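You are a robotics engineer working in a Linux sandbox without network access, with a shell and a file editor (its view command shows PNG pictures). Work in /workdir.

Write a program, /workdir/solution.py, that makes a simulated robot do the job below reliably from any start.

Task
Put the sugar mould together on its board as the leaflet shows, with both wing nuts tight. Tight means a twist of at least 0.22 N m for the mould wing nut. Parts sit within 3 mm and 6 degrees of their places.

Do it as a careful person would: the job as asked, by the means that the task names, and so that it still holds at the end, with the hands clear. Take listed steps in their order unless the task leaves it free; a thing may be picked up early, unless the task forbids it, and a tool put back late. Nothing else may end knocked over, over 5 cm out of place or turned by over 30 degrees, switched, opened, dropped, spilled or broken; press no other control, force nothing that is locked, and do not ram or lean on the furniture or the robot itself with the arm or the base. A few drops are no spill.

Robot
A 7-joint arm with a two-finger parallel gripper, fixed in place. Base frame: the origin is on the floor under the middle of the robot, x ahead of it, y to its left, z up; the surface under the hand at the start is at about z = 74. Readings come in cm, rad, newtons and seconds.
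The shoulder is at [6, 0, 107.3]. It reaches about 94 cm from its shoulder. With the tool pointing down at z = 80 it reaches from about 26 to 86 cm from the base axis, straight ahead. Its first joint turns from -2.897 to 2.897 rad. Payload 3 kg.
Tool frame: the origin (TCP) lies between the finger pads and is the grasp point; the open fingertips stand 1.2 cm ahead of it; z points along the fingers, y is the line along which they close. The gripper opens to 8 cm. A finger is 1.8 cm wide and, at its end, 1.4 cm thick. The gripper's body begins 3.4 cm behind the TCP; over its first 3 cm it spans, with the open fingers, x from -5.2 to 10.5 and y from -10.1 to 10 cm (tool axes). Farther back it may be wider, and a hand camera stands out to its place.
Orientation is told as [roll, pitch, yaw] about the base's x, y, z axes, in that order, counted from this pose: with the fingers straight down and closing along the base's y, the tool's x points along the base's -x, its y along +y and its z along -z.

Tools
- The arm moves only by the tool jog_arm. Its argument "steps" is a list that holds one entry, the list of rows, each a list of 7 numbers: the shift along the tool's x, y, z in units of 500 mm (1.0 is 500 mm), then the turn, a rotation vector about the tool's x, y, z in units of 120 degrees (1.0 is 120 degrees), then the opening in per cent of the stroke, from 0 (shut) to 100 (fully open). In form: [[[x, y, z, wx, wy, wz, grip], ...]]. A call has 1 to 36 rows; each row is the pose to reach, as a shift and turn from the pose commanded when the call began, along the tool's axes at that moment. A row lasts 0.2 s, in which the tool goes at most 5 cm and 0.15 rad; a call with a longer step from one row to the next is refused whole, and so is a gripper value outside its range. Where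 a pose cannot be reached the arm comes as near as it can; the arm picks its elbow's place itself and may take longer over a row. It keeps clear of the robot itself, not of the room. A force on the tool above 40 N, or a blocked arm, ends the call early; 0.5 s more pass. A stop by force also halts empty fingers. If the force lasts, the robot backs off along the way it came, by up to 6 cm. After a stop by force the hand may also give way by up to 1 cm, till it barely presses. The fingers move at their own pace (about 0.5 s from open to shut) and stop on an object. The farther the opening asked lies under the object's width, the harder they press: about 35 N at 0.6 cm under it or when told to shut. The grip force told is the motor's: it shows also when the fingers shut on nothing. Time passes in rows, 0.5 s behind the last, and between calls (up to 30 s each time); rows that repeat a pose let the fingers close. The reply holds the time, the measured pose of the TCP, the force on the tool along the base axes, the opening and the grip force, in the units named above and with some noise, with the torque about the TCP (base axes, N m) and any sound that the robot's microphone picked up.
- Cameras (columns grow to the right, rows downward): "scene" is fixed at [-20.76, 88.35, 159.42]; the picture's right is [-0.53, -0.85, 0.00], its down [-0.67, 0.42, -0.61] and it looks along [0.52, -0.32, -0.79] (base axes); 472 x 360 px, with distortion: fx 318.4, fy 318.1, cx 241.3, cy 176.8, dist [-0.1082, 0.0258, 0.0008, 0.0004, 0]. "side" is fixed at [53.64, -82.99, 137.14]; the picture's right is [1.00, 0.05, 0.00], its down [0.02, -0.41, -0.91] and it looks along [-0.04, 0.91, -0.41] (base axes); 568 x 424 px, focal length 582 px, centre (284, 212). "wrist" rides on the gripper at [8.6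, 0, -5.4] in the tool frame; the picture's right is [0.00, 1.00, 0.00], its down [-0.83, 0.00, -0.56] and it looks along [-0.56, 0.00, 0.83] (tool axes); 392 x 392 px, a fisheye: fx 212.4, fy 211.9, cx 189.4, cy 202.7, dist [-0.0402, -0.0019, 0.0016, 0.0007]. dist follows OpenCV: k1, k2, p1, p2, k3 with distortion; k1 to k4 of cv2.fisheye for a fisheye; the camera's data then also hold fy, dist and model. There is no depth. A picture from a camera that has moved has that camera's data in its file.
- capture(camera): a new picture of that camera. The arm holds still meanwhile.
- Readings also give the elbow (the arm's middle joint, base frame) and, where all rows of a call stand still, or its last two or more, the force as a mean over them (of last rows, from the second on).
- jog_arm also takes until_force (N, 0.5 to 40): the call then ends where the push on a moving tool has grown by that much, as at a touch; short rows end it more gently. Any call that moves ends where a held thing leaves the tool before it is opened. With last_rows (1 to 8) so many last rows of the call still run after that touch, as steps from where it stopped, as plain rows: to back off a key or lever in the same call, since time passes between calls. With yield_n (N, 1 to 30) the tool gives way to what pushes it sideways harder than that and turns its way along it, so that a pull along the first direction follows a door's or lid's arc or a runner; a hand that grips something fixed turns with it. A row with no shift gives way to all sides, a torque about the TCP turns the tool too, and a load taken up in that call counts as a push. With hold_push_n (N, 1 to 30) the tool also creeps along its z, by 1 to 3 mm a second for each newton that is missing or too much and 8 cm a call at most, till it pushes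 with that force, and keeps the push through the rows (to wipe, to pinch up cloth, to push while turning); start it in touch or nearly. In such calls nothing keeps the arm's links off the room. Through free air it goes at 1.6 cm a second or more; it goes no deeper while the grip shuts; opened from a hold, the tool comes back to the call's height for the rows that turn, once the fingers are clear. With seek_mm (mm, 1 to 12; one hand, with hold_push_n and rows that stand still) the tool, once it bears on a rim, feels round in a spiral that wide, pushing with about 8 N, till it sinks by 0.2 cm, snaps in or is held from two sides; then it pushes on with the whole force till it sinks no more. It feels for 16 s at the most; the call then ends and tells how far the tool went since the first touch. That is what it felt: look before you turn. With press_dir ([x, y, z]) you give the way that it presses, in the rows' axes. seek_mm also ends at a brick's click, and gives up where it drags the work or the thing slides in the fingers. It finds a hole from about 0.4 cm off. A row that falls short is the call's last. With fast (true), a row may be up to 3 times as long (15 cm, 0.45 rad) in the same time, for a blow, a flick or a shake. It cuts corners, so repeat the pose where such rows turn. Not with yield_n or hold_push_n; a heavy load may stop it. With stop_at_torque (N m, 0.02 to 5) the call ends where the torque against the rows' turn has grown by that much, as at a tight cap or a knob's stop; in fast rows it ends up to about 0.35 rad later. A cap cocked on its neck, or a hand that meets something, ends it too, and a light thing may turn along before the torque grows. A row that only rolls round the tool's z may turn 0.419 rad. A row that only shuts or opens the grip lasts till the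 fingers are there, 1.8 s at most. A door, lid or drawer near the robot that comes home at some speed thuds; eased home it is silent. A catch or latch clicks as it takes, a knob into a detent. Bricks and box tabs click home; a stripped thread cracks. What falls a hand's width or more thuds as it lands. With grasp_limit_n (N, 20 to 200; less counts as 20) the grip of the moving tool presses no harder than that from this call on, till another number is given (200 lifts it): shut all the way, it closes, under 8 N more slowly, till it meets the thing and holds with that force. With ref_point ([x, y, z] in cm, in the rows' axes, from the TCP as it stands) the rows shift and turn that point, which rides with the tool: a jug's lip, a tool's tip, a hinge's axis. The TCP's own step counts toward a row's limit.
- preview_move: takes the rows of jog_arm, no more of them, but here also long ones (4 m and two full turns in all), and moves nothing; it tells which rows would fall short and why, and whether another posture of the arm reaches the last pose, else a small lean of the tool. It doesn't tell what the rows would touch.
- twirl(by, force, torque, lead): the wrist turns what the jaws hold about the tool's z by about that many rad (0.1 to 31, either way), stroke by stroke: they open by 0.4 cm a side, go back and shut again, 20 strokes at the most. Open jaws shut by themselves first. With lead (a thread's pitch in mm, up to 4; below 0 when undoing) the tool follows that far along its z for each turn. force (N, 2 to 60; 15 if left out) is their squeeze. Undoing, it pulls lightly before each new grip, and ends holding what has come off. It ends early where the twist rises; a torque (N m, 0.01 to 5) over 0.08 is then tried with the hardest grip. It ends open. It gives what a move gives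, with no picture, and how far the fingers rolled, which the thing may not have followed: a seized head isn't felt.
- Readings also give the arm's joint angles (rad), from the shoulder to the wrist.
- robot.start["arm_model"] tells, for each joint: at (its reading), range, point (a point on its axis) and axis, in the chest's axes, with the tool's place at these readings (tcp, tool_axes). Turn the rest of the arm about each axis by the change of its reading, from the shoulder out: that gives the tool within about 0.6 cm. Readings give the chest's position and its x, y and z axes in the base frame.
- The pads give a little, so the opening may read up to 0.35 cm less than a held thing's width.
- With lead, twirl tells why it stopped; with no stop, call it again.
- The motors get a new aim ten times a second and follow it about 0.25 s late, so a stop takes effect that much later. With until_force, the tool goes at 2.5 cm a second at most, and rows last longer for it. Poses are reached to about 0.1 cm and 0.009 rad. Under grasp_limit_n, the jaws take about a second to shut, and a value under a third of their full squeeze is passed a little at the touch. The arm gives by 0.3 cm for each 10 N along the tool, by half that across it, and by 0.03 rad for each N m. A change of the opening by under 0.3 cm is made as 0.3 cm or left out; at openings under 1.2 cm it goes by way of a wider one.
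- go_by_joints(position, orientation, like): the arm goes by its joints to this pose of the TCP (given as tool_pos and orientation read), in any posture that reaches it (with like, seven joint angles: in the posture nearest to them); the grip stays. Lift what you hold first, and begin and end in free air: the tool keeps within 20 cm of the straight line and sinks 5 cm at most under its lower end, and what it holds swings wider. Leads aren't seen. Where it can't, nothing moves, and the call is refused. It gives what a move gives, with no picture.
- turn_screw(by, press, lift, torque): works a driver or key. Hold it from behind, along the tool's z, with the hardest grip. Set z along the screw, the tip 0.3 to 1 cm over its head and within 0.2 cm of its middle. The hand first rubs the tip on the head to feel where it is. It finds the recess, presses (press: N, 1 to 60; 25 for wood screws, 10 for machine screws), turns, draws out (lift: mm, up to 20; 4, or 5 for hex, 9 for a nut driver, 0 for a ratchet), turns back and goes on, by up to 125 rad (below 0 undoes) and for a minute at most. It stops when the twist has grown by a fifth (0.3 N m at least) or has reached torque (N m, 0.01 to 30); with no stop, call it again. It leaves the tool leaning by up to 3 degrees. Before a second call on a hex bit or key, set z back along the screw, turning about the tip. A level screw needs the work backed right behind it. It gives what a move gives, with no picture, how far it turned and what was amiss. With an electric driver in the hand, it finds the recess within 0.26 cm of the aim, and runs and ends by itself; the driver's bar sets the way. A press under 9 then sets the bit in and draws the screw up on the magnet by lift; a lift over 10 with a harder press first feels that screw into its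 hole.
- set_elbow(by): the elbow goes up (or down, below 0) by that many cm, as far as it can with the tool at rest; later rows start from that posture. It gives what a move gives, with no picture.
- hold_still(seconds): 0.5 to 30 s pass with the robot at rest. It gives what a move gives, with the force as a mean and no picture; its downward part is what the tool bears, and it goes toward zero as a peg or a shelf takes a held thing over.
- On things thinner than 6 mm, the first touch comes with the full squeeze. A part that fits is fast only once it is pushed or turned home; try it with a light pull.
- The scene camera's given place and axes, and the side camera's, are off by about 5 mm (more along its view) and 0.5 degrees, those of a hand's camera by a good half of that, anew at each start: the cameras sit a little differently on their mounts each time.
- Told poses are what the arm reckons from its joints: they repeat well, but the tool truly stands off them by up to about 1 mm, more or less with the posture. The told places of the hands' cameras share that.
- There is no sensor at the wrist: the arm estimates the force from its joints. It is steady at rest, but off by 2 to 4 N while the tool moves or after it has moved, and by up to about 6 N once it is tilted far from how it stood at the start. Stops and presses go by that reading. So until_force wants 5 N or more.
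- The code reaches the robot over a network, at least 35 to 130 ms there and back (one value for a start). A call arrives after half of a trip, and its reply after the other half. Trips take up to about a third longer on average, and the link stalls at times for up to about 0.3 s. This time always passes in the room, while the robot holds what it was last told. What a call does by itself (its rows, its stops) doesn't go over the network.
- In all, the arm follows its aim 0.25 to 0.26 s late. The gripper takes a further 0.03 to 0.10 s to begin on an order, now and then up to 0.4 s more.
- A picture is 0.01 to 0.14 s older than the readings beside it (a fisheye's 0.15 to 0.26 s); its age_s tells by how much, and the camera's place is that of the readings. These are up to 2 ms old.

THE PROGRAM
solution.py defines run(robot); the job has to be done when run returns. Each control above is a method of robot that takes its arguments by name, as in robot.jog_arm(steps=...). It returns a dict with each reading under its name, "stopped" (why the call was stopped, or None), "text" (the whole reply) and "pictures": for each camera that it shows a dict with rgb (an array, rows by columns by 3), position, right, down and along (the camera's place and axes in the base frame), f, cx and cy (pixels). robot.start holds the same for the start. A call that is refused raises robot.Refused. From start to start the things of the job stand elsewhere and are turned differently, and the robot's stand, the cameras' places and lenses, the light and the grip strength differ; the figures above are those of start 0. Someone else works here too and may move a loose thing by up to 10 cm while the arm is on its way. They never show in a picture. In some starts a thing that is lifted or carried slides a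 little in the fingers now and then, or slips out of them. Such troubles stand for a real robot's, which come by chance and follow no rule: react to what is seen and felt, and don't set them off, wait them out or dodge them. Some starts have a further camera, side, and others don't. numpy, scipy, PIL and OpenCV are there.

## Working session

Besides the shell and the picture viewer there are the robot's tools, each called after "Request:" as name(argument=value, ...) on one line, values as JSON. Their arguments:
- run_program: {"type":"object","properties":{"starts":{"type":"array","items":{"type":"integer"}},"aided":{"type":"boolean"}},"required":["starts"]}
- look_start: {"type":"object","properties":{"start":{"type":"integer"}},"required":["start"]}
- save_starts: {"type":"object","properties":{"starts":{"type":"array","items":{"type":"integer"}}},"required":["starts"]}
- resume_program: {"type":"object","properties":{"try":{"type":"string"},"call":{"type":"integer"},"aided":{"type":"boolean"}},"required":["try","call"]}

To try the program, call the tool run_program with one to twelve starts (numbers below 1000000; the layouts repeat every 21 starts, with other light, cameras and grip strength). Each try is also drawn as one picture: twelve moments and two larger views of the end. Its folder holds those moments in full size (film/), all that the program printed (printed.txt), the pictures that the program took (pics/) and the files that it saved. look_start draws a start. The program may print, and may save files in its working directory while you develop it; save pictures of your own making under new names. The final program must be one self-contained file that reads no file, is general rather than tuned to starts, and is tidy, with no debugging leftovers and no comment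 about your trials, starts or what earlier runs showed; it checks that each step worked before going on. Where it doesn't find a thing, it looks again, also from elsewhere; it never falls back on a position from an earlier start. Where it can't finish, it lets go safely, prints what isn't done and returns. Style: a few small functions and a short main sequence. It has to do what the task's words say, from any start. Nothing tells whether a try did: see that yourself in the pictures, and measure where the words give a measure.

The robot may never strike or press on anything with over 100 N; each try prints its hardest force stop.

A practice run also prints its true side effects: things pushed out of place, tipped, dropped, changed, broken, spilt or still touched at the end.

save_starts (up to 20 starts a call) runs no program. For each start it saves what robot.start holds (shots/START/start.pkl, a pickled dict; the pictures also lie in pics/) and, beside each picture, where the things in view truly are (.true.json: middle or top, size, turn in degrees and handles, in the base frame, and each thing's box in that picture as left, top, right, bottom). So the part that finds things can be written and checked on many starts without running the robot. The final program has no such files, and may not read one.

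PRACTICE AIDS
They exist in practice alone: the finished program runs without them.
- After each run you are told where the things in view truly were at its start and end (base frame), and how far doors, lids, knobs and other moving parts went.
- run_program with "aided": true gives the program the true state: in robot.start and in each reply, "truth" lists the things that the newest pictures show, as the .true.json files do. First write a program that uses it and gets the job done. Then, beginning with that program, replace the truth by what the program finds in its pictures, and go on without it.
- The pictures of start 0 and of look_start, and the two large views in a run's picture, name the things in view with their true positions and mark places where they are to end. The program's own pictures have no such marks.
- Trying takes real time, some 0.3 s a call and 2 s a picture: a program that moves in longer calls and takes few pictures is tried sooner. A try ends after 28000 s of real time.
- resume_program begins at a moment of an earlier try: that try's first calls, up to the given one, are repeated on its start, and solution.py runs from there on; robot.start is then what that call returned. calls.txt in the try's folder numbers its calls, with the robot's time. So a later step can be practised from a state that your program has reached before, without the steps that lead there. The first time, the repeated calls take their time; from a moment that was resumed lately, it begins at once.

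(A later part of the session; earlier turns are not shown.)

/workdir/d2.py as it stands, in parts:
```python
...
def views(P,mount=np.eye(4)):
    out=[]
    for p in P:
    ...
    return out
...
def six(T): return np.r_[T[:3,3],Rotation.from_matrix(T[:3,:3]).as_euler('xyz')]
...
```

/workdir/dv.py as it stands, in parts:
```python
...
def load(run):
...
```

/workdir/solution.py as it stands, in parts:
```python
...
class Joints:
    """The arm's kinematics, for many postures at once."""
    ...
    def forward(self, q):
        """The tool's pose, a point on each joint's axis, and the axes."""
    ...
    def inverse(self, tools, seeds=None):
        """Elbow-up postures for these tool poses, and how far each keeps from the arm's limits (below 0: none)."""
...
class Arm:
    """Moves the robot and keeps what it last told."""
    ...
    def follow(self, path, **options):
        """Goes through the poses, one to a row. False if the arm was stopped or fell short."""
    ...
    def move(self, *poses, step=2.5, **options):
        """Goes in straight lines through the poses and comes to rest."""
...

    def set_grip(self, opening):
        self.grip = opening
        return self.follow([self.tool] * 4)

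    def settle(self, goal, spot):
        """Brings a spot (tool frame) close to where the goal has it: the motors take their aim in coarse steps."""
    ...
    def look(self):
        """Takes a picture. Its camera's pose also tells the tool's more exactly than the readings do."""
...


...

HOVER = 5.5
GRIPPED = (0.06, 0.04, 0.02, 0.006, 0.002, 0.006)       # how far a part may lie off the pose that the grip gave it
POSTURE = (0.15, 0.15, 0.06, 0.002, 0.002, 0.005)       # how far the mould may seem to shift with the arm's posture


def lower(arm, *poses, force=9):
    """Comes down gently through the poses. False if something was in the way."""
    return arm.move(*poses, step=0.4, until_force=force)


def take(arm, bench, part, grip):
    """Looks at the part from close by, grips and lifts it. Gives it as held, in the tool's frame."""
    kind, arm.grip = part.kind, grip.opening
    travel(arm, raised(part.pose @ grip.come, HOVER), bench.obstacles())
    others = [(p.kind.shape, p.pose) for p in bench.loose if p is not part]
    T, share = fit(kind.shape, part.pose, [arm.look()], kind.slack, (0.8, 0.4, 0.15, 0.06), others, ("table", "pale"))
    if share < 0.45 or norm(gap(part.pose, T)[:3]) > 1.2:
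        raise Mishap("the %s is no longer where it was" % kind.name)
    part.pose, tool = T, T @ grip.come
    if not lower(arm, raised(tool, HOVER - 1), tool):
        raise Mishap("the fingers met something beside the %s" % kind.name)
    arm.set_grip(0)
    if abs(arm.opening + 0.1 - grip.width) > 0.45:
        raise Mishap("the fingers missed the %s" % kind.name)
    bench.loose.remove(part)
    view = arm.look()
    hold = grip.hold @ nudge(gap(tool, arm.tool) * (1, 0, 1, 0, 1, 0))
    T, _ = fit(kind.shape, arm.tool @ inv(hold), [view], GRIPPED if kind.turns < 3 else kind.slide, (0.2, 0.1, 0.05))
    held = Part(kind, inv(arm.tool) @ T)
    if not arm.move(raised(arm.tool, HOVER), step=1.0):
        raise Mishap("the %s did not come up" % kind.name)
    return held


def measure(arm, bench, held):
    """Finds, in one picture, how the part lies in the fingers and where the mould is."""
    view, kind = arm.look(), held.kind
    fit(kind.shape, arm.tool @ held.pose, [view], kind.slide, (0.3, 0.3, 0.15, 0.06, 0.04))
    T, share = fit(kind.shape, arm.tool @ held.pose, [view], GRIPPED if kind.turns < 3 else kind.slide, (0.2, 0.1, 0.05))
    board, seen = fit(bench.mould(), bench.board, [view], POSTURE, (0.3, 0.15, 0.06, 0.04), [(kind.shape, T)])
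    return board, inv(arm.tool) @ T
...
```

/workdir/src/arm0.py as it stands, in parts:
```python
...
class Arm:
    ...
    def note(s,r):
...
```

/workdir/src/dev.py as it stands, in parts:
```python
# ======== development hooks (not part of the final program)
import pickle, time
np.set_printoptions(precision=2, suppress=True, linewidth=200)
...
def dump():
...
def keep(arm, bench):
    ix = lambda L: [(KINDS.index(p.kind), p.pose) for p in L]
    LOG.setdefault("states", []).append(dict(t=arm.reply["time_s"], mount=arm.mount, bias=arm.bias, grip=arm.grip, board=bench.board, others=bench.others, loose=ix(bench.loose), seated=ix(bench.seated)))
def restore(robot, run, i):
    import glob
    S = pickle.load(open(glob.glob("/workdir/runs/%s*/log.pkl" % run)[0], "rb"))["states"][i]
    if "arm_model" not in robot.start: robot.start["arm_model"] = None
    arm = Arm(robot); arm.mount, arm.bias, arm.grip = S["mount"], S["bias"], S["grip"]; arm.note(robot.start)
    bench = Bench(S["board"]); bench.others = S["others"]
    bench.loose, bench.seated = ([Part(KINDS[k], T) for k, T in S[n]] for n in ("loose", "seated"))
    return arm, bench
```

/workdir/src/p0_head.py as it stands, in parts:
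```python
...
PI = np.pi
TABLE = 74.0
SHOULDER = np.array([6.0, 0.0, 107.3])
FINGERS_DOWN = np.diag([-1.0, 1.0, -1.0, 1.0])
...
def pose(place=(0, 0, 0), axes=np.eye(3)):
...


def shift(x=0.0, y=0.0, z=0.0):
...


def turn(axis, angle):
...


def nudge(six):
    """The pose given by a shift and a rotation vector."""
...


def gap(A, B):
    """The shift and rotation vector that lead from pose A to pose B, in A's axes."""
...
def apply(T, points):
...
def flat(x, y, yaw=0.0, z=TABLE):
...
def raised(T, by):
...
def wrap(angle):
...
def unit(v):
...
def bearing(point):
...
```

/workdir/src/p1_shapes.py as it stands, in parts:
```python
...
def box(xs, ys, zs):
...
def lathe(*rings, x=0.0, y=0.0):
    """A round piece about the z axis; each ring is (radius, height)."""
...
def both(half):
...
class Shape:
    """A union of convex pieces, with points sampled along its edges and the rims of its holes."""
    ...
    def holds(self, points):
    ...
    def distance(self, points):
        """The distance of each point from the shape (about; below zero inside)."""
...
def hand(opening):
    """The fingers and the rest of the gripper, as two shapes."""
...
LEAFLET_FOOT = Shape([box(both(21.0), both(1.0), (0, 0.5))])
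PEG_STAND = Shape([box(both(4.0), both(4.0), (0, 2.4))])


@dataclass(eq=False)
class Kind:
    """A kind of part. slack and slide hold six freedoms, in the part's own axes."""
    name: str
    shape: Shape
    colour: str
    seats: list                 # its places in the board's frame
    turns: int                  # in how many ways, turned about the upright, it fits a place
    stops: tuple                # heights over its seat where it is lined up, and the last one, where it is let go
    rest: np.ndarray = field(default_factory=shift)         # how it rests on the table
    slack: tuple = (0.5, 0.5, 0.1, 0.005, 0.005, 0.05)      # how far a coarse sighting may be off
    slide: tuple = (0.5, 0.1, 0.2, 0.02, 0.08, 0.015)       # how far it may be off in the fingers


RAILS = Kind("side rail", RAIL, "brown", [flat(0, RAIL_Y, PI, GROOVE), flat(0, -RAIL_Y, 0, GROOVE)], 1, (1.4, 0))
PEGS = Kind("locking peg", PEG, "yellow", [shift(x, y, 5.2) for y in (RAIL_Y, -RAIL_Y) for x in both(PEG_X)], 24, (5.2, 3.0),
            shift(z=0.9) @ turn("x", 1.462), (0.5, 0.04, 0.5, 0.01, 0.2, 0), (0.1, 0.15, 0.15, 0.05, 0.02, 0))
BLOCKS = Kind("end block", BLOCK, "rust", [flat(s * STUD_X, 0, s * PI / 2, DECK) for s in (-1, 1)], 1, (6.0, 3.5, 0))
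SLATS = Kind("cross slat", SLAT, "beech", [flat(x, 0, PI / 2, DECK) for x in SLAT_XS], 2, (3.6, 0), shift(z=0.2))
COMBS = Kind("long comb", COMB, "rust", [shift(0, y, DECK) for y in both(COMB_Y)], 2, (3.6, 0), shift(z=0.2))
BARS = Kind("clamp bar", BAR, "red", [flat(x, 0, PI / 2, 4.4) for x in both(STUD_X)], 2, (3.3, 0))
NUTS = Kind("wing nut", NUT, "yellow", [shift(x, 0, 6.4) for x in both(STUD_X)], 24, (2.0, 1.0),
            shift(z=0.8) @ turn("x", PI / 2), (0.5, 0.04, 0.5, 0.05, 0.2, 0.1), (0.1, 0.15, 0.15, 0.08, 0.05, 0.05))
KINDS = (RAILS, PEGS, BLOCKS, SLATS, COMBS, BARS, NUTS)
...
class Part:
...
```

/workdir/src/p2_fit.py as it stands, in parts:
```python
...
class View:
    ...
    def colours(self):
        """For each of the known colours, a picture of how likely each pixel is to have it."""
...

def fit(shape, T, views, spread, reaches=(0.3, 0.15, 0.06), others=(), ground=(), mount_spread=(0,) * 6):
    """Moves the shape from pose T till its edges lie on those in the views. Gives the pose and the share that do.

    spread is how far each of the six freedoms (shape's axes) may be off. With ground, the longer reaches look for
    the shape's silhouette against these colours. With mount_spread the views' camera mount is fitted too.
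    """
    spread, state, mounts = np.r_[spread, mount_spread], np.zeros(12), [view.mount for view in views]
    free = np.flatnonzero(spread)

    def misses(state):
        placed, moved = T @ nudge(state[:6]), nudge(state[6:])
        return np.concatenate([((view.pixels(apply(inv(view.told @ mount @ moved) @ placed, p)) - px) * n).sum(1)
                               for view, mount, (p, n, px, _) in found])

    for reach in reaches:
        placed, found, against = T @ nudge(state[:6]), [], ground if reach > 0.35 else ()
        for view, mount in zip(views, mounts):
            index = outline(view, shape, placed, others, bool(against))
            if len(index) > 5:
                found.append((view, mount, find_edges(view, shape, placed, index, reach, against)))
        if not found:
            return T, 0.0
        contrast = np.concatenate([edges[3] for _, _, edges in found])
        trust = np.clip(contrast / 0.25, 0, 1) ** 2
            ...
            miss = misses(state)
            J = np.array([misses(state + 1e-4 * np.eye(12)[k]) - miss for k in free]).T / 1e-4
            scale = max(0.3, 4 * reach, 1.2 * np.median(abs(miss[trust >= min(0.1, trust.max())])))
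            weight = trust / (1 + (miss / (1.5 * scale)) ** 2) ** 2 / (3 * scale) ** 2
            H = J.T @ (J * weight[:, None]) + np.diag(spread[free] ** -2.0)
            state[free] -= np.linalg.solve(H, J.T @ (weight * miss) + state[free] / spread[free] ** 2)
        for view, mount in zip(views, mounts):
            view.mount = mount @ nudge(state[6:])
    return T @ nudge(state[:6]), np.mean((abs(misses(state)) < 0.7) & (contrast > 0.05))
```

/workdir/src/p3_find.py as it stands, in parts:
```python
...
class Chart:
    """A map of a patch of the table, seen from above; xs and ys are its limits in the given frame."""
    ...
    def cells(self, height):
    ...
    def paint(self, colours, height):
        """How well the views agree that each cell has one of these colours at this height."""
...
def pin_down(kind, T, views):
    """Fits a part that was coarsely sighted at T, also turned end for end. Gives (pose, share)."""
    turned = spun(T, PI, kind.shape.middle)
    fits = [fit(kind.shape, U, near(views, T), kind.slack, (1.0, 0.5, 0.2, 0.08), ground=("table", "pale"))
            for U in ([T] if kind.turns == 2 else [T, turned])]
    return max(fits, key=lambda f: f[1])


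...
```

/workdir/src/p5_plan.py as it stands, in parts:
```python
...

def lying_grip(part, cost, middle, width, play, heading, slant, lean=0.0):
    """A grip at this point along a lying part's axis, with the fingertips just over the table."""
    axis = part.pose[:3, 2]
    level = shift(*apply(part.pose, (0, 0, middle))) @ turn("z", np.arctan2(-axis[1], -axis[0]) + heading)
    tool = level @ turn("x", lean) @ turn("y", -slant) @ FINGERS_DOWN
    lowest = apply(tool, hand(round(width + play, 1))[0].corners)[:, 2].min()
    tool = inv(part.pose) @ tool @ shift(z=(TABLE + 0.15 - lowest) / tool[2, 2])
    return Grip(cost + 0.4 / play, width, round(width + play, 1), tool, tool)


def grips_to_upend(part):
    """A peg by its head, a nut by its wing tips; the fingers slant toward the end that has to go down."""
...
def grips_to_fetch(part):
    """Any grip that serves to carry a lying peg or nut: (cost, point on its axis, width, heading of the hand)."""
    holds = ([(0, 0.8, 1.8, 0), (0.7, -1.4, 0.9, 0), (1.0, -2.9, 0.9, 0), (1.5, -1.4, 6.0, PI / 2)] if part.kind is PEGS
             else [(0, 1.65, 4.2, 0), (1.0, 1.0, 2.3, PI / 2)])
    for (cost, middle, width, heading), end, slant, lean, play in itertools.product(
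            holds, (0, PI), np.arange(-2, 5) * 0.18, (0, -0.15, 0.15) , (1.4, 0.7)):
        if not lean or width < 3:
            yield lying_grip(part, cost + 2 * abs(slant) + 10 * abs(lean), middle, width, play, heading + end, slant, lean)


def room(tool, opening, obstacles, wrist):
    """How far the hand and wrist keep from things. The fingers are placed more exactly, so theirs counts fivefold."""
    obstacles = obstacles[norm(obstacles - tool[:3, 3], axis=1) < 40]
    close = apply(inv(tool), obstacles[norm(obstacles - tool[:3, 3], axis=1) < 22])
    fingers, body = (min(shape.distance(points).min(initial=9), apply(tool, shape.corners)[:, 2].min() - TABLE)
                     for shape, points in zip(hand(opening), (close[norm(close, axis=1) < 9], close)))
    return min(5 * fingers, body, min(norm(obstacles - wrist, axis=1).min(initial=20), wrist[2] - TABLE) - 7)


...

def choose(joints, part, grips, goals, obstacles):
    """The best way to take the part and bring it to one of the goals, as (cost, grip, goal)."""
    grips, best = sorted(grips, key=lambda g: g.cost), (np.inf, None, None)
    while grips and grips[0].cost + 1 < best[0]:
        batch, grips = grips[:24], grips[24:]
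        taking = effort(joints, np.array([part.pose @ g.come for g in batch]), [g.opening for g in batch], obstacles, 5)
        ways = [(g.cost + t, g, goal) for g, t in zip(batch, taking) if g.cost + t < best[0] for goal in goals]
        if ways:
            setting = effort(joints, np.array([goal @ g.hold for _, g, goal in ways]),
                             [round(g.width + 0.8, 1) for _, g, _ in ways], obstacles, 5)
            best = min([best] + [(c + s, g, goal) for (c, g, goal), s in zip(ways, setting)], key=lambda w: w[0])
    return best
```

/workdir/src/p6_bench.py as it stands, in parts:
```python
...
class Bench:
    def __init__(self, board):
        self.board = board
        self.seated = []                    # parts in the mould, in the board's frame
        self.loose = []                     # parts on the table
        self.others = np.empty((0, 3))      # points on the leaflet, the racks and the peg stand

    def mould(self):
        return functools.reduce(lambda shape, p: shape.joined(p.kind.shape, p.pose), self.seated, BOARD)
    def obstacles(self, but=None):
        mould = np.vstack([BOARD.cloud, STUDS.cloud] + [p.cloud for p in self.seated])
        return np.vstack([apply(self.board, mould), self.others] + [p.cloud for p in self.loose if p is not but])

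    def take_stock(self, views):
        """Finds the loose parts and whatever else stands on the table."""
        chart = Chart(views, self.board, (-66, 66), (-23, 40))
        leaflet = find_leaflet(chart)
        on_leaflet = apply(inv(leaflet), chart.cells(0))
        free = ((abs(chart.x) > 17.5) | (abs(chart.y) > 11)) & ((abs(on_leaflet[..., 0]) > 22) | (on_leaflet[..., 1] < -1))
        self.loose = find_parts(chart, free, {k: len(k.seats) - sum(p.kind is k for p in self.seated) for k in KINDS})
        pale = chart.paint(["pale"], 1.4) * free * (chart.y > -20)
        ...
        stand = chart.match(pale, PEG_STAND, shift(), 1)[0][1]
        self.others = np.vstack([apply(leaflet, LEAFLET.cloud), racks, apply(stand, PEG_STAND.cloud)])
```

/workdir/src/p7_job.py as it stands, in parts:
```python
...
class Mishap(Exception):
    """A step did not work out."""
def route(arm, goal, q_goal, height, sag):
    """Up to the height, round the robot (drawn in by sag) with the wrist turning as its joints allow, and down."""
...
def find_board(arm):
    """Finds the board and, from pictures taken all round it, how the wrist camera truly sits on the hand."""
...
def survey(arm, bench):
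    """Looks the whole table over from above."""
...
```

Request:
run_program(starts=[25])

```text
start 25: the program ran to its end; ended at 43 s after 15 calls; force stops 0; side effects: none; picture: runs/016_start25/film.png
truly, at the start (base frame, cm): side rail middle [15.4, 66.8, 75.6], turned 45.0 degrees; end block middle [52.4, 38.3, 75.4], turned -42.0 degrees; long comb middle [3.5, 77.8, 75.8], turned 52.0 degrees; red clamp bar middle [11.6, 43.3, 75.0], turned 41.0 degrees; side rail middle [12.3, 70.4, 75.6], turned 42.0 degrees; end block middle [80.0, 23.1, 75.4], turned -32.0 degrees; long comb middle [-5.6, 81.5, 75.4], turned -153.0 degrees; red clamp bar middle [28.7, 27.3, 75.0], turned 47.0 degrees; cross slat middle [42.8, 20.8, 75.8], turned -50.0 degrees; cross slat middle [59.5, 31.1, 75.4], turned -40.0 degrees; cross slat middle [47.9, 14.6, 75.8], turned -50.0 degrees; cross slat middle [50.4, 11.6, 75.8], turned -50.0 degrees; cross slat middle [62.1, 2.9, 75.4], turned 87.0 degrees; yellow locking peg middle [51.1, 30.0, 74.7], turned -63.0 degrees; yellow locking peg middle [48.4, 57.3, 74.7], turned 137.0 degrees; yellow locking peg middle [40.9, 26.9, 74.7], turned -128.0 degrees
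truly, at the end (base frame, cm): side rail middle [15.4, 66.8, 75.6], turned 45.0 degrees; end block middle [52.4, 38.3, 75.4], turned -42.0 degrees; long comb middle [3.5, 77.8, 75.8], turned 52.0 degrees; red clamp bar middle [11.6, 43.3, 75.0], turned 41.0 degrees; side rail middle [12.3, 70.4, 75.6], turned 42.0 degrees; end block middle [80.0, 23.1, 75.4], turned -32.0 degrees; long comb middle [-5.6, 81.5, 75.4], turned -153.0 degrees; red clamp bar middle [28.7, 27.3, 75.0], turned 47.0 degrees; cross slat middle [42.8, 20.8, 75.8], turned -50.0 degrees; cross slat middle [59.5, 31.1, 75.4], turned -40.0 degrees; cross slat middle [47.9, 14.6, 75.8], turned -50.0 degrees; cross slat middle [50.4, 11.6, 75.8], turned -50.0 degrees; cross slat middle [62.1, 2.9, 75.4], turned 87.0 degrees; yellow locking peg middle [51.1, 30.0, 74.7], turned -63.0 degrees; yellow locking peg middle [48.4, 57.3, 74.7], turned 137.0 degrees; yellow locking peg middle [40.9, 26.9, 74.7], turned -128.0 degrees
2.0s dq 0.7 [-0.23  0.    0.23  0.   -0.01 -0.    0.01] [-0.2  -0.52  0.05  2.    2.    2.6 ] low 100
2.7s dq 1.4 [-0.14  0.    0.14  0.    0.   -0.   -0.  ] [ 0.28 -0.39  0.13 -2.   -2.    0.01] low 96
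1.7s dq 0.7 [-0.01 -0.    0.02  0.    0.01 -0.01 -0.  ] [-0.26  0.09 -0.16  2.01 -4.    3.73] low 95
2.9s dq 1.5 [ 0. -0. -0.  0.  0. -0. -0.] [-0.29 -0.34 -0.44 -2.87  3.01  2.65] low 93
4.3s dq 2.6 [ 0.01  0.   -0.01  0.   -0.01 -0.    0.01] [ 0.36  0.25 -0.31 -2.    2.    0.76] low 92
3.3s dq 1.5 [-0.03  0.    0.04  0.   -0.02 -0.    0.02] [-0.15 -0.19 -0.34  2.   -2.    3.2 ] low 94
refused it found no way there; nothing moved 96.12854868438306
2.5s dq 0.6 [ 0.04  0.   -0.03  0.   -0.   -0.    0.01] [-1.29 -0.33  0.15 -0.    4.    1.65] low 96
2.2s dq 0.8 [ 0.03 -0.   -0.03  0.01 -0.02 -0.01  0.02] [-0.04  1.06 -0.55  4.   -1.99  3.59] low 92
4.0s dq 1.5 [-0.01 -0.    0.02  0.01 -0.01 -0.    0.  ] [ 0.58 -0.03  0.3  -1.88  3.   -0.29] low 92
3.3s dq 1.9 [-0.05  0.    0.05  0.   -0.01 -0.    0.  ] [-0.43  0.18  0.03  0.92 -2.   -2.19] low 93
3.7s dq 2.1 [-0.03 -0.01  0.05  0.02 -0.03 -0.02  0.01] [ 0.35  0.02  0.48  0.99 -3.    1.57] low 91
4.7s dq 2.8 [ 0.01  0.   -0.01  0.    0.    0.01 -0.  ] [ 0.05  0.42  0.02 -2.75  1.01 -1.65] low 95
5.3s dq 3.4 [ 0.05  0.   -0.05  0.    0.01  0.01 -0.01] [-0.1   0.11 -0.47 -1.02  2.    1.94] low 91
time_s: 42.6
tool_pos: [57.3, 3.85, 97.08]
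orientation: [-0.004, 1.202, -1.693]
contact_force: [-1.5, 0.9, 0.2]
moment: [-0.01, -0.07, -0.19]
gripper_width: 8.0
finger_force: 0.0
joint angles: [-0.22, 0.236, -0.054, 2.241, 1.23, 1.384, 0.668]
elbow: [20.9, -3.8, 136.09]
chest position: [0.0, -0.0, 107.31]
chest axes: [[1.0, 0.0, 0.0], [0.0, 1.0, 0.0], [0.0, 0.0, 1.0]]
```

```bash
cd /workdir; cat > /tmp/ed.py <<'EOF'
def sub(f,a,b,n=1):
    f='/workdir/src/'+f; s=open(f).read(); assert a in s,(f,a); open(f,'w').write(s.replace(a,b,n))
def between(f,a,b,new):
    f='/workdir/src/'+f; s=open(f).read(); i=s.index(a); j=s.index(b,i) if b else len(s); open(f,'w').write(s[:i]+new+s[j:])
EOF
cp /tmp/ed.py /workdir/ed.py; python - <<'EOF'
exec(open('/workdir/ed.py').read())
between('p7_job.py','def route(','def camera_at','''def lifted(T, height):
    """The pose T, raised to this height and so far drawn into reach."""
    out, rise = T[:2, 3] - SHOULDER[:2], max(0, height - T[2, 3])
    return shift(*unit(out) * np.clip(np.clip(norm(out), 36, 72) - norm(out), -rise / 2, rise / 2), rise) @ T


def clearance(arm, postures, obstacles, load):
    """How far the hand and its load keep from things in these postures."""
    tools, points, _ = arm.joints.forward(postures)
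    space = min(room(T, round(max(arm.opening, arm.grip), 1), obstacles, wrist) for T, wrist in zip(tools, points[:, 5]))
    for T in tools @ load.pose if load else []:
        space = min(space, load.kind.shape.distance(apply(inv(T), obstacles)).min(initial=9),
                    apply(T, load.kind.shape.corners)[:, 2].min() - TABLE)
    return space


def travel(arm, goal, obstacles=np.empty((0, 3)), load=None):
    """Brings the tool to the goal: up, across by the joints, and down, as low as is clear. load is a held part."""
    ways = []
    for height in TABLE + np.array([0, 12, 16, 21, 27, 34, 42]):
        start, end = lifted(arm.tool, height), lifted(goal, height)
        (q0, q1), margin = np.split(arm.joints.inverse([start], [arm.q])[0], 1) + [arm.joints.inverse([end])[0]], 0
        ways.append(0)
''')
EOF
echo
```

```text
(no output)
```

```bash
cd /workdir; python - <<'EOF'
exec(open('/workdir/ed.py').read())
between('p7_job.py','def clearance(','def camera_at','''def clearance(arm, postures, obstacles, load):
    """How far the hand and its load keep from things in these postures."""
    tools, points, _ = arm.joints.forward(postures)
    opening = round(max(arm.opening, arm.grip), 1)
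    space = min(min(room(T, opening, obstacles, wrist, TABLE + 3)) for T, wrist in zip(tools, points[:, 5]))
    for T in tools @ load.pose if load else []:
        close = obstacles[norm(obstacles - T[:3, 3], axis=1) < 20]
        space = min(space, load.kind.shape.distance(apply(inv(T), close)).min(initial=9),
                    apply(T, load.kind.shape.corners)[:, 2].min() - TABLE - 3)
    return space


def travel(arm, goal, obstacles=np.empty((0, 3)), load=None):
    """Brings the tool to the goal: up, across by the joints, and down, by the lowest way that is clear."""
    ways = []
    for height in TABLE + np.array([12, 16, 21, 27, 34, 42, 50]):
        start, end = lifted(arm.tool, height), lifted(goal, height)
        (first,), margin_first = arm.joints.inverse([start], [arm.q])
        (last,), margin_last = arm.joints.inverse([end])
        postures = np.linspace(first, last, int((abs(last - first) * (3, 3, 3, 2, 1, 1, 1)).max() / 0.12) + 2)
        space = min(clearance(arm, postures, obstacles, load), 2.5) - 10 * (min(margin_first, margin_last) < 0)
        ways.append((space, start, postures, end))
        if space == 2.5:
            break
    _, start, postures, end = max(ways, key=lambda w: w[0])
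    if not (arm.move(start) and arm.swing(postures, end) and arm.move(goal, goal)):
        raise Mishap("the arm was stopped on its way")


''')
sub('p4_arm.py','''    def set_grip(''','''    def swing(self, postures, end):
        """Goes by the joints through the postures, in a few stages, to the end pose."""
        tools = np.array([*self.joints.forward(postures[:-1])[0], end])
        for stage in np.array_split(np.arange(1, len(tools)), int(abs(postures[-1] - postures[0]).max() / 1.8) + 1):
            T = tools[stage[-1]] @ FINGERS_DOWN
            try:
                went = self.note(self.robot.go_by_joints(
                    position=(T[:3, 3] - self.bias).tolist(), like=postures[stage[-1]].tolist(),
                    orientation=Rotation.from_matrix(T[:3, :3]).as_euler("xyz").tolist()))
            except self.robot.Refused:
                went = self.move(*tools[stage], step=4.5)
            if not went:
                return False
        return True

    def set_grip(''')
between('p5_plan.py','def room(','def choose','''def room(tool, opening, obstacles, wrist, floor=TABLE):
    """How far the fingers, and how far the hand and wrist, keep from things and from the floor."""
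    obstacles = obstacles[norm(obstacles - tool[:3, 3], axis=1) < 40]
    close = apply(inv(tool), obstacles[norm(obstacles - tool[:3, 3], axis=1) < 22])
    fingers, body = (min(shape.distance(points).min(initial=9), apply(tool, shape.corners)[:, 2].min() - floor)
                     for shape, points in zip(hand(opening), (close[norm(close, axis=1) < 9], close)))
    return fingers, min(body, min(norm(obstacles - wrist, axis=1).min(initial=20), wrist[2] - TABLE) - 7)


def effort(joints, tools, openings, obstacles, rise=5):
    """The cost of working at each of these tool poses, and of rising from there; infinite where it can't be done."""
    q, margin = joints.inverse(tools)
    margin = np.minimum(margin, joints.inverse(shift(z=rise) @ tools, q)[1])
    wrists, costs = joints.forward(q)[1][:, 5], np.full(len(q), np.inf)
    for i in np.flatnonzero(margin > 0.03):
        fingers, body = room(tools[i], openings[i], obstacles, wrists[i])
        space = min(5 * fingers, body)
        if space > 0.3:
            costs[i] = 0.15 / margin[i] + 0.7 / min(space, 2)
    return costs


''')
sub('p5_plan.py','obstacles, 5)','obstacles)',5)
EOF
cat src/p3_find.py | sed -n 60,92p >/dev/null; python - <<'EOF'
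exec(open('/workdir/d2.py').read())
F=pickle.load(open('found.pkl','rb'))
V=views(load('015_start29')[8:18],load('015_start29')[20]['mount'])
S=pickle.load(open('runs/015_start29/log.pkl','rb'))['states'][0]
ch=Chart(V,S['board'],(-66,66),(-30,40))
t=ch.paint(['table'],0); p=ch.paint(['pale'],1.4); r=ch.paint(['rust','beech','brown','red','yellow'],2)
cv2.imwrite('v/a.jpg',cv2.resize((np.dstack([p,t,r])[::-1]*255).clip(0,255).astype(np.uint8),None,fx=1.5,fy=1.5))
EOF
```

```text
(no output)
```

View /workdir/v/a.jpg

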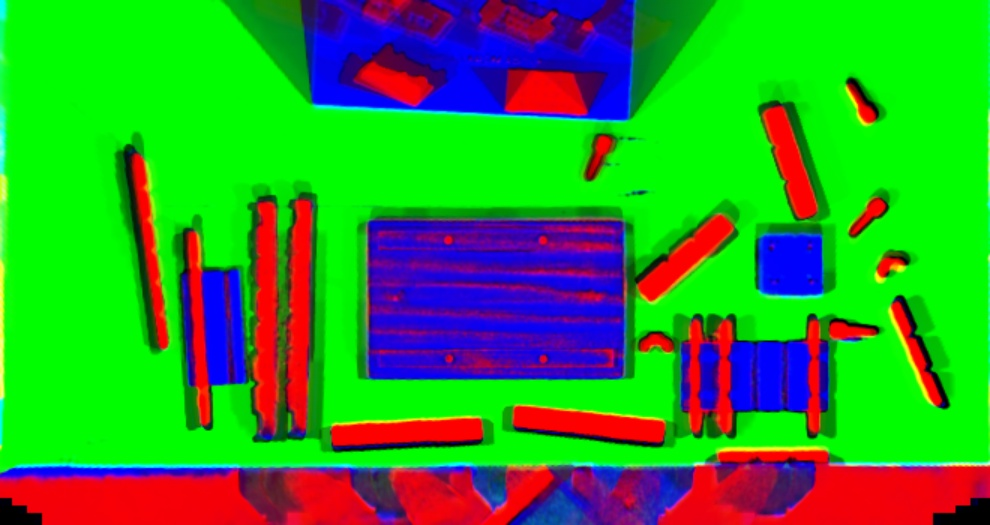

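```bash
cd /workdir; python - <<'EOF'
exec(open('/workdir/ed.py').read())
# fit with level freedoms
sub('p2_fit.py','''others=(), ground=(), mount_spread=(0,) * 6):''','''others=(), ground=(), level=False, mount_spread=(0,) * 6):''')
sub('p2_fit.py','''    spread is how far each of the six freedoms (shape's axes) may be off. With ground, the longer reaches look for
    the shape's silhouette against these colours. With mount_spread the views' camera mount is fitted too.
''','''    spread is how far each of the six freedoms may be off, in the shape's axes or, with level, in the base's. With
    ground, the longer reaches look for the silhouette against these colours. With mount_spread the views' camera
    mount is fitted too.
''')
sub('p2_fit.py','''    free = np.flatnonzero(spread)

    def misses(state):
        placed, moved = T @ nudge(state[:6]), nudge(state[6:])
''','''    free, pivot = np.flatnonzero(spread), shift(*apply(T, shape.middle)) if level else T
    rest = inv(pivot) @ T

    def misses(state):
        placed, moved = pivot @ nudge(state[:6]) @ rest, nudge(state[6:])
''')
sub('p2_fit.py','placed, found, against = T @ nudge(state[:6]), []','placed, found, against = pivot @ nudge(state[:6]) @ rest, []')
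sub('p2_fit.py','    return T @ nudge(state[:6]), np.mean','    return pivot @ nudge(state[:6]) @ rest, np.mean')
sub('p1_shapes.py','(0.5, 0.04, 0.5, 0.01, 0.2, 0)','(0.5, 0.5, 0.04, 0.01, 0.01, 0.2)')
sub('p1_shapes.py','(0.5, 0.04, 0.5, 0.05, 0.2, 0.1)','(0.5, 0.5, 0.04, 0.07, 0.07, 0.2)')
sub('p1_shapes.py',"slack and slide hold six freedoms, in the part's own axes.","slack holds six freedoms in the base's axes, slide in the part's own.")
sub('p3_find.py','ground=("table", "pale"))','ground=("table", "pale"), level=True)')
between('p5_plan.py','@dataclass','def lying_grip','''HOVER = 5.5


@dataclass(eq=False)
class Grip:
    """A way to take a part. The poses are the tool's, in the part's frame: as it waits, comes, and then holds."""
    cost: float
    width: float
    opening: float
    wait: np.ndarray
    come: np.ndarray
    hold: np.ndarray


def stands(T):
    """Whether a wooden part at this pose stands on its end."""
    return abs(T[2, 0]) > 0.9


def grips_on_wood(part, quarters):
    """Across two faces, from the part's top or from a side so many quarter turns round from it.

    Pitch and lean are for parts that lie far out, close in or hemmed in.
    """
    kind, (length, half, top) = part.kind, part.kind.shape.high
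    offsets = {RAILS: (0, 2.1, 4.2, 6.3, 8.4, 10.5), BLOCKS: (0, 3.9, 5.0), SLATS: (0, 1.0, 4.0, 4.9),
               COMBS: (2.1, 6.3, 10.3), BARS: (0, 2.5, 5.0)}[kind]
    deep = 0.6 if kind is BARS else top / 2
    section = shift(z=top - deep) @ turn("x", quarters * PI / 2)
    half, deep = (deep, half) if quarters % 2 else (half, deep)
    for x, end, pitch, lean in itertools.product(sorted({s * x for x in offsets for s in (-1, 1)}), (0, PI),
                                                 np.arange(-2, 4) * 0.2, (0, -0.16, 0.16, -0.32, 0.32)):
        height = max(deep - 0.3 + 0.5 * abs(pitch), 1.15 * np.cos(pitch) + abs(np.sin(pitch)) + 0.15 - deep)
        over = section @ turn("z", end) @ shift(x, 0, height)
        hold = over @ turn("y", -pitch) @ FINGERS_DOWN
        come, wait = (over @ shift(z=abs(lean) + up) @ turn("x", lean) @ turn("y", -pitch) @ FINGERS_DOWN for up in (0, HOVER))
        near_end = apply(inv(hold) @ over, (-length - x, 0, deep - height))
        unseen = kind is not RAILS and near_end[0] - 8.6 > 0.25 * (near_end[2] + 5.4)
        cost = (0.15 if kind is RAILS else 0.3) * abs(x) + 2 * abs(pitch) + 10 * abs(lean) + 3 * unseen
        for play in (1.5, 0.8):
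            yield Grip(cost + 0.4 / play, 2 * half, round(2 * half + play + 2 * abs(lean), 1), wait, come, hold)


''')
sub('p5_plan.py','''    tool = inv(part.pose) @ tool @ shift(z=(TABLE + 0.15 - lowest) / tool[2, 2])
    return Grip(cost + 0.4 / play, width, round(width + play, 1), tool, tool)''','''    tool = tool @ shift(z=(TABLE + 0.15 - lowest) / tool[2, 2])
    return Grip(cost + 0.4 / play, width, round(width + play, 1), *inv(part.pose) @ [raised(tool, HOVER), tool, tool])''')
sub('p5_plan.py','(0, -0.15, 0.15) ,','(0, -0.15, 0.15),')
sub('p5_plan.py','def room(','''def top_side(part):
    """How many quarter turns about its length a wooden part's uppermost side lies from its top."""
    return 0 if stands(part.pose) else max(range(4), key=lambda n: (part.pose @ turn("x", n * PI / 2))[2, 2])


def grips_to_fit(part):
    """The grips with which the part can go straight into the mould."""
    if part.kind.round:
        return grips_to_upend(part)
    return [] if top_side(part) else grips_on_wood(part, 0)


def grips_to_move(part):
    return grips_to_fetch(part) if part.kind.round else grips_on_wood(part, top_side(part))


def room(''')
between('p5_plan.py','def choose',None,'''def choose(joints, part, grips, goals, obstacles, limit):
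    """The best way, at a cost under the limit, to take the part and bring it to one of the goals: (cost, grip, goal)."""
    grips, best = sorted(grips, key=lambda g: g.cost), (limit, None, None)
    while grips and grips[0].cost + 1 < best[0]:
        batch, grips = grips[:24], grips[24:]
        taking = effort(joints, np.array([part.pose @ g.come for g in batch]), [g.opening for g in batch], obstacles)
        ways = [(g.cost + t, g, goal) for g, t in zip(batch, taking) if g.cost + t + 0.5 < best[0] for goal in goals]
        if ways:
            setting = effort(joints, np.array([goal @ g.hold for _, g, goal in ways]),
                             [round(g.width + 0.8, 1) for _, g, _ in ways], obstacles)
            best = min([best] + [(c + s, g, goal) for (c, g, goal), s in zip(ways, setting)], key=lambda w: w[0])
    return best


def plan(joints, bench, kind, seat):
    """The next move toward filling the seat: (part, grip, goal, whether the goal is the seat).

    A part that can't go straight there is first laid down anew or, if it has fallen over, stood on its end.
    """
    goals = [bench.board @ raised(seat, kind.stops[-1]) @ turn("z", 2 * PI * i / kind.turns) for i in range(kind.turns)]
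    parts = [(part, bench.obstacles(part)) for part in bench.loose if part.kind is kind]
    if not parts:
        raise Mishap("no %s was found" % kind.name)
    for limit in (6, 16):
        ways = [(*choose(joints, part, grips_to_fit(part), goals, obstacles, limit), part) for part, obstacles in parts]
        _, grip, goal, part = min(ways, key=lambda w: w[0])
        if grip:
            return part, grip, goal, True
        for (part, obstacles), spot in itertools.product(parts, bench.free_spots(4)):
            places = [T for T in bench.places(part, spot)
                      if choose(joints, Part(kind, T), grips_to_fit(Part(kind, T)), goals, obstacles, 5)[1]]
            _, grip, goal = choose(joints, part, grips_to_move(part), places, obstacles, limit)
            if grip:
                return part, grip, goal, False
    raise Mishap("no way was found to take the %s" % kind.name)
''')
sub('p1_shapes.py','''    slide: tuple = (0.5, 0.1, 0.2, 0.02, 0.08, 0.015)       # how far it may be off in the fingers
''','''    slide: tuple = (0.5, 0.1, 0.2, 0.02, 0.08, 0.015)       # how far it may be off in the fingers

    @property
    def round(self):
        return self.turns > 2
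''')
sub('p6_bench.py','''        self.others = np.empty((0, 3))      # points on the leaflet, the racks and the peg stand
''','''        self.others = np.empty((0, 3))      # points on the leaflet, the racks and the peg stand
        self.spots = np.empty((0, 3))       # points on the bare table, away from its edges
''')
sub('p6_bench.py','''        return np.vstack([apply(self.board, mould), self.others] + [p.cloud for p in self.loose if p is not but])
''','''        return np.vstack([apply(self.board, mould), self.others, ROBOT_FOOT] + [p.cloud for p in self.loose if p is not but])

    def free_spots(self, count):
        """Some spots, apart from each other, with room around them and in easy reach."""
        gaps = cKDTree(self.obstacles()[:, :2]).query(self.spots[:, :2])[0]
        merit, spots = gaps.clip(0, 11) - 0.2 * abs(norm(self.spots[:, :2] - SHOULDER[:2], axis=1) - 55), []
        for _ in range(count):
            spots.append(self.spots[merit.argmax()])
            merit[norm(self.spots - spots[-1], axis=1) < 12] -= 100
        return spots

    def places(self, part, spot):
        """Poses in which the part can rest at this spot: as it should lie or, if it has fallen over, on either end."""
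        kind, shape, obstacles = part.kind, part.kind.shape, self.obstacles(part)
        rests = [kind.rest if kind.round else shift()]
        if not kind.round and top_side(part):
            rests = [shift(z=shape.high[0]) @ turn("y", s * PI / 2) @ shift(*-shape.middle) for s in (-1, 1)]
        for rest, yaw in itertools.product(rests, bearing(spot) + np.arange(8) * PI / 4):
            T = flat(*spot[:2], yaw, self.board[2, 3]) @ rest
            on_table = cKDTree(self.spots[:, :2]).query(apply(T, shape.corners)[:, :2])[0].max() < 2.5
            if on_table and shape.distance(apply(inv(T), obstacles)).min() > 2:
                yield T
''')
sub('p6_bench.py','''        self.others = np.vstack([apply(leaflet''','''        bare = ndimage.binary_closing(chart.paint(["table"], 0)[::5, ::5] > 0.5, iterations=3)
        self.spots = chart.cells(0)[::5, ::5][ndimage.binary_erosion(bare, iterations=4)]
        self.others = np.vstack([apply(leaflet''')
sub('p1_shapes.py','''PEG_STAND = Shape([box(both(4.0), both(4.0), (0, 2.4))])
''','''PEG_STAND = Shape([box(both(4.0), both(4.0), (0, 2.4))])
ROBOT_FOOT = lathe(*[(11.0, z) for z in np.arange(TABLE, 120, 3.0)], x=SHOULDER[0])
''')
sub('dev.py','board=bench.board, others=bench.others,','board=bench.board, others=bench.others, spots=bench.spots,')
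sub('dev.py','bench.others = S["others"]','bench.others, bench.spots = S["others"], S["spots"]')
sub('dev.py','import pickle, time','''import pickle, time, builtins
_out = open("log.txt", "w") if __name__ != "solution" else None
def print(*a): builtins.print(*a, file=_out, flush=True)''')
EOF
cat > src/p8_act.py <<'EOF'


# ---------------------------------------------------------------- handling parts

GRIPPED = (0.06, 0.04, 0.02, 0.006, 0.002, 0.006)       # how far a part may lie off the pose that the grip gave it
POSTURE = (0.15, 0.15, 0.06, 0.002, 0.002, 0.005)       # how far the mould may seem to shift with the arm's posture


def lower(arm, *poses, force=9):
    """Comes down gently through the poses. False if something was in the way."""
    return arm.move(*poses, step=0.4, until_force=force)


def take(arm, bench, part, grip):
    """Looks at the part from close by, grips and lifts it. Gives it as held, in the tool's frame."""
    kind, arm.grip = part.kind, grip.opening
    travel(arm, part.pose @ grip.wait, bench.obstacles())
    others = [(p.kind.shape, p.pose) for p in bench.loose if p is not part]
    T, share = fit(kind.shape, part.pose, [arm.look()], kind.slack, (0.8, 0.4, 0.15, 0.06), others, ("table", "pale"), True)
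    if share < 0.45 or norm(gap(part.pose, T)[:3]) > 1.2:
        raise Mishap("the %s is no longer where it was" % kind.name)
    part.pose, tool = T, T @ grip.come
    if not lower(arm, T @ grip.wait @ nudge(0.2 * gap(grip.wait, grip.come)), tool):
        raise Mishap("the fingers met something beside the %s" % kind.name)
    arm.set_grip(0)
    view = arm.look()
    hold = grip.hold @ nudge(gap(tool, arm.tool) * (1, 0, 1, 0, 1, 0))
    T, share = fit(kind.shape, arm.tool @ inv(hold), [view], kind.slide if kind.round else GRIPPED, (0.2, 0.1, 0.05))
    if abs(arm.opening + 0.1 - grip.width) > 0.45 or share < 0.35:
        raise Mishap("the fingers missed the %s" % kind.name)
    bench.loose.remove(part)
    held = Part(kind, inv(arm.tool) @ T)
    if not arm.move(raised(arm.tool, HOVER), step=1.0):
        raise Mishap("the %s did not come up" % kind.name)
    return held


def check_hold(view, held):
    """Finds how the part lies in the fingers; it may have slid."""
    kind, T = held.kind, view.tool @ held.pose
    slid, slid_share = fit(kind.shape, T, [view], kind.slide, (0.5, 0.3, 0.3, 0.15, 0.06, 0.04))
    firm, share = fit(kind.shape, T, [view], GRIPPED, (0.2, 0.1, 0.05))
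    held.pose = inv(view.tool) @ (slid if kind.round or slid_share > share + 0.12 else firm)


def locate_mould(view, bench, part):
    """Where this view has the board; the part (base frame) may hide some of it."""
    board, share = fit(bench.mould(), bench.board, [view], POSTURE, (0.3, 0.15, 0.06, 0.04), [(part.kind.shape, part.pose)])
    if share < 0.35:
        raise Mishap("the board is no longer where it was")
    return board


def feel_in(arm, width=3):
    """Presses lightly and feels round till the held part sinks."""
    down = arm.tool[:3, :3].T @ (0, 0, -1)
    arm.follow([arm.tool] * 2, hold_push_n=8, seek_mm=width, press_dir=down.tolist())


def set_in(arm, bench, held, seat):
    """Lines the held part up over its seat (board's frame), stop by stop, and lowers it."""
    kind = held.kind

    def height():
        return (inv(board @ seat) @ arm.tool @ held.pose)[2, 3]

    travel(arm, bench.board @ raised(seat, kind.stops[0]) @ inv(held.pose), bench.obstacles(), held)
    for stop, next_stop in zip(kind.stops, kind.stops[1:]):
        for _ in range(3):
            view = arm.look()
            check_hold(view, held)
            board = locate_mould(view, bench, Part(kind, arm.tool @ held.pose))
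            goal, foot = board @ raised(seat, stop) @ inv(held.pose), apply(held.pose, (0, 0, kind.shape.low[2]))
            if norm((apply(goal, foot) - apply(arm.tool, foot))[:2]) < 0.05 and norm(gap(goal, arm.tool)[3:]) < 0.012:
                break
            arm.settle(goal, foot)
        lower(arm, raised(arm.tool, next_stop - height() - 0.15 * (next_stop == 0)))
        print("    down %.2f" % (height() - next_stop), gap(board @ raised(seat, next_stop), arm.tool @ held.pose) * (10, 10, 10, 1e3, 1e3, 1e3))
        for _ in range(3):
            if height() > next_stop + 0.25:
                feel_in(arm)
                check_hold(arm.look(), held)
                print("    felt %.2f" % (height() - next_stop), gap(board @ raised(seat, next_stop), arm.tool @ held.pose) * (10, 10, 10, 1e3, 1e3, 1e3))
    return height() < kind.stops[-1] + 0.3


def set_down(arm, bench, held, grip, place):
    """Puts the held part on the table, at this pose."""
    travel(arm, raised(place, 2) @ inv(held.pose), bench.obstacles(), held)
    check_hold(arm.look(), held)
    arm.settle(raised(place, 1) @ inv(held.pose), held.pose[:3, 3])
    lower(arm, raised(arm.tool, -1.1), force=7)
    part = Part(held.kind, arm.tool @ held.pose)
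    arm.set_grip(grip.opening)
    arm.move(place @ grip.wait, step=0.7)
    bench.loose.append(Part(held.kind, shift(*(part.pose - place)[:2, 3]) @ place))


def let_go(arm, opening):
    arm.set_grip(opening)
    arm.move(raised(arm.tool, HOVER), step=1.0)


def inspect(arm, bench, kind, seat):
    """How the part truly lies at its seat, in the board's frame, and the share of its edges that were seen there."""
    view = arm.look()
    board = locate_mould(view, bench, Part(kind, bench.board @ seat))
    T, share = fit(kind.shape, board @ seat, [view], (0.1, 0.1, 0.05, 0.01, 0.005, 0.01 * (kind is not PEGS)),
                   others=[(bench.mould(), board)])
    return inv(board) @ T, share
EOF
cat > src/x4.py <<'EOF'


def install(arm,bench,kind,seat):
    for _ in range(3):
        t=time.process_time(); part,grip,goal,direct=plan(arm.joints,bench,kind,seat)
        print(kind.name,'cost %.1f'%grip.cost,'t',arm.reply['time_s'],'direct' if direct else 'RELAY',six(grip.hold),'cpu %.1f'%(time.process_time()-t)); keep(arm,bench)
        held=take(arm,bench,part,grip)
        if direct: break
        set_down(arm,bench,held,grip,goal)
    s=raised(inv(bench.board)@goal,-kind.stops[-1])
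    ok=set_in(arm,bench,held,s); print('    set',ok,arm.opening)
    let_go(arm,round(grip.width+.8,1))
    if kind is PEGS:
        top=bench.board@raised(seat,1.6+1.15)
        T=flat(*top[:2,3],bearing(top[:3,3]),top[2,3])@FINGERS_DOWN
        arm.grip=0; travel(arm,raised(T,5),bench.obstacles()); arm.look()
        ok=lower(arm,raised(T,-.2),force=25); print('    push',ok,arm.reply['contact_force'],arm.tool[2,3]-T[2,3]); arm.move(raised(T,4))
    T,share=inspect(arm,bench,kind,s); print('    seat',gap(s,T)[:3],np.round(1000*gap(s,T)[3:]),'%.2f'%share)
    bench.seated.append(Part(kind,s))


def run(robot):
    try:
        arm=Arm(robot); bench=Bench(find_board(arm)); survey(arm,bench)
        for kind in KINDS[:6]:
            for seat in kind.seats:
                for attempt in range(3):
                    try: install(arm,bench,kind,seat); break
                    except Mishap as e:
                        print('MISHAP',e,arm.reply['time_s'],arm.tool[:3,3],arm.opening); arm.look()
                        if str(e).startswith('no '): break
                        let_go(arm,min(8,arm.opening+1.5)); arm.look(); survey(arm,bench)
        keep(arm,bench)
    finally: dump()
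EOF
sh mk.sh src/dev.py src/x4.py; python -c "import solution"
cat > plan_test.py <<'EOF'
exec(open('d2.py').read())
F=pickle.load(open('found.pkl','rb'))
st=pickle.load(open('shots/0/start.pkl','rb'))
J=Joints(st,pose(st['tool_pos'],Rotation.from_euler('xyz',st['orientation']).as_matrix())@FINGERS_DOWN)
def bench(s):
    B,o,L=F[s]; b=Bench(B); b.others=o; b.loose=[Part(KINDS[k],T) for k,T in L]
    b.spots=apply(B,box(np.arange(-60,60.),np.arange(-18,36.),[0])); return b
def where(b,p): return '%s uv %s r %.0f yaw-rel %.0f'%(p.kind.name,apply(inv(b.board),p.pose[:3,3])[:2].round(1),norm(p.pose[:2,3]-SHOULDER[:2]),np.degrees(wrap(np.arctan2(*(-p.pose[1::-1,2] if p.kind.turns>2 else p.pose[1::-1,0]))-bearing(p.pose[:3,3]))))
if __name__=='__main__':
  for s in (map(int,sys.argv[1:]) if sys.argv[1:] else F):
    b=bench(s); line=''; t=time.time()
    for k in KINDS:
        for seat in k.seats:
            try:
                for _ in range(3):
                    p,g,goal,direct=plan(J,b,k,seat)
                    if g.cost>4: line+='\n    %.1f '%g.cost+where(b,p)
                    if direct: break
                    line+=' [%s %.1f]'%(k.name.split()[1],g.cost); p.pose=goal
            except Mishap as e: p=[p for p in b.loose if p.kind is k][0]; line+='\n    NO WAY '+where(b,p)
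            b.loose.remove(p); b.seated.append(Part(k,seat))
    print(s,'%.0fs'%(time.time()-t),line,flush=True)
EOF
(python plan_test.py 0 1 2 3 4 6 7 8 9 10 > /tmp/a.txt &  python plan_test.py 11 12 13 14 15 16 17 18 19 > /tmp/b.txt; wait); cat /tmp/a.txt /tmp/b.txt
```

```text
0 36s  [peg 1.0] [peg 2.5] [nut 0.6]
1 46s  [peg 1.6] [nut 1.6]
2 66s  [peg 1.8] [nut 1.6]
3 57s  [peg 0.6] [peg 1.8] [nut 0.6] [nut 2.8]
4 37s  [peg 0.3] [nut 1.6]
6 100s 
    NO WAY side rail uv [-30.3  -2.6] r 65 yaw-rel -46
7 38s  [nut 2.8]
8 40s  [peg 1.0] [nut 2.8]
9 77s  [peg 0.3] [peg 1.8] [nut 3.5]
10 61s  [peg 1.3]
    NO WAY wing nut uv [ 0.2 14.2] r 75 yaw-rel -135
11 61s  [peg 1.8] [nut 2.8]
12 144s  [peg 1.0] [peg 1.3] [peg 2.0]
    NO WAY wing nut uv [11.7 19.7] r 72 yaw-rel 8
13 40s  [peg 1.0] [peg 1.0] [nut 3.1]
14 26s  [peg 0.3]
15 42s  [peg 0.6] [nut 0.6] [nut 1.6]
16 63s 
    NO WAY side rail uv [-10.7  17.8] r 73 yaw-rel -108
17 46s  [peg 0.6] [slat 3.0]
18 77s  [peg 0.6] [peg 1.3]
    NO WAY cross slat uv [30.6 32.4] r 87 yaw-rel -98 [nut 3.1] [nut 1.6]
19 37s  [peg 2.1] [peg 2.1]
```

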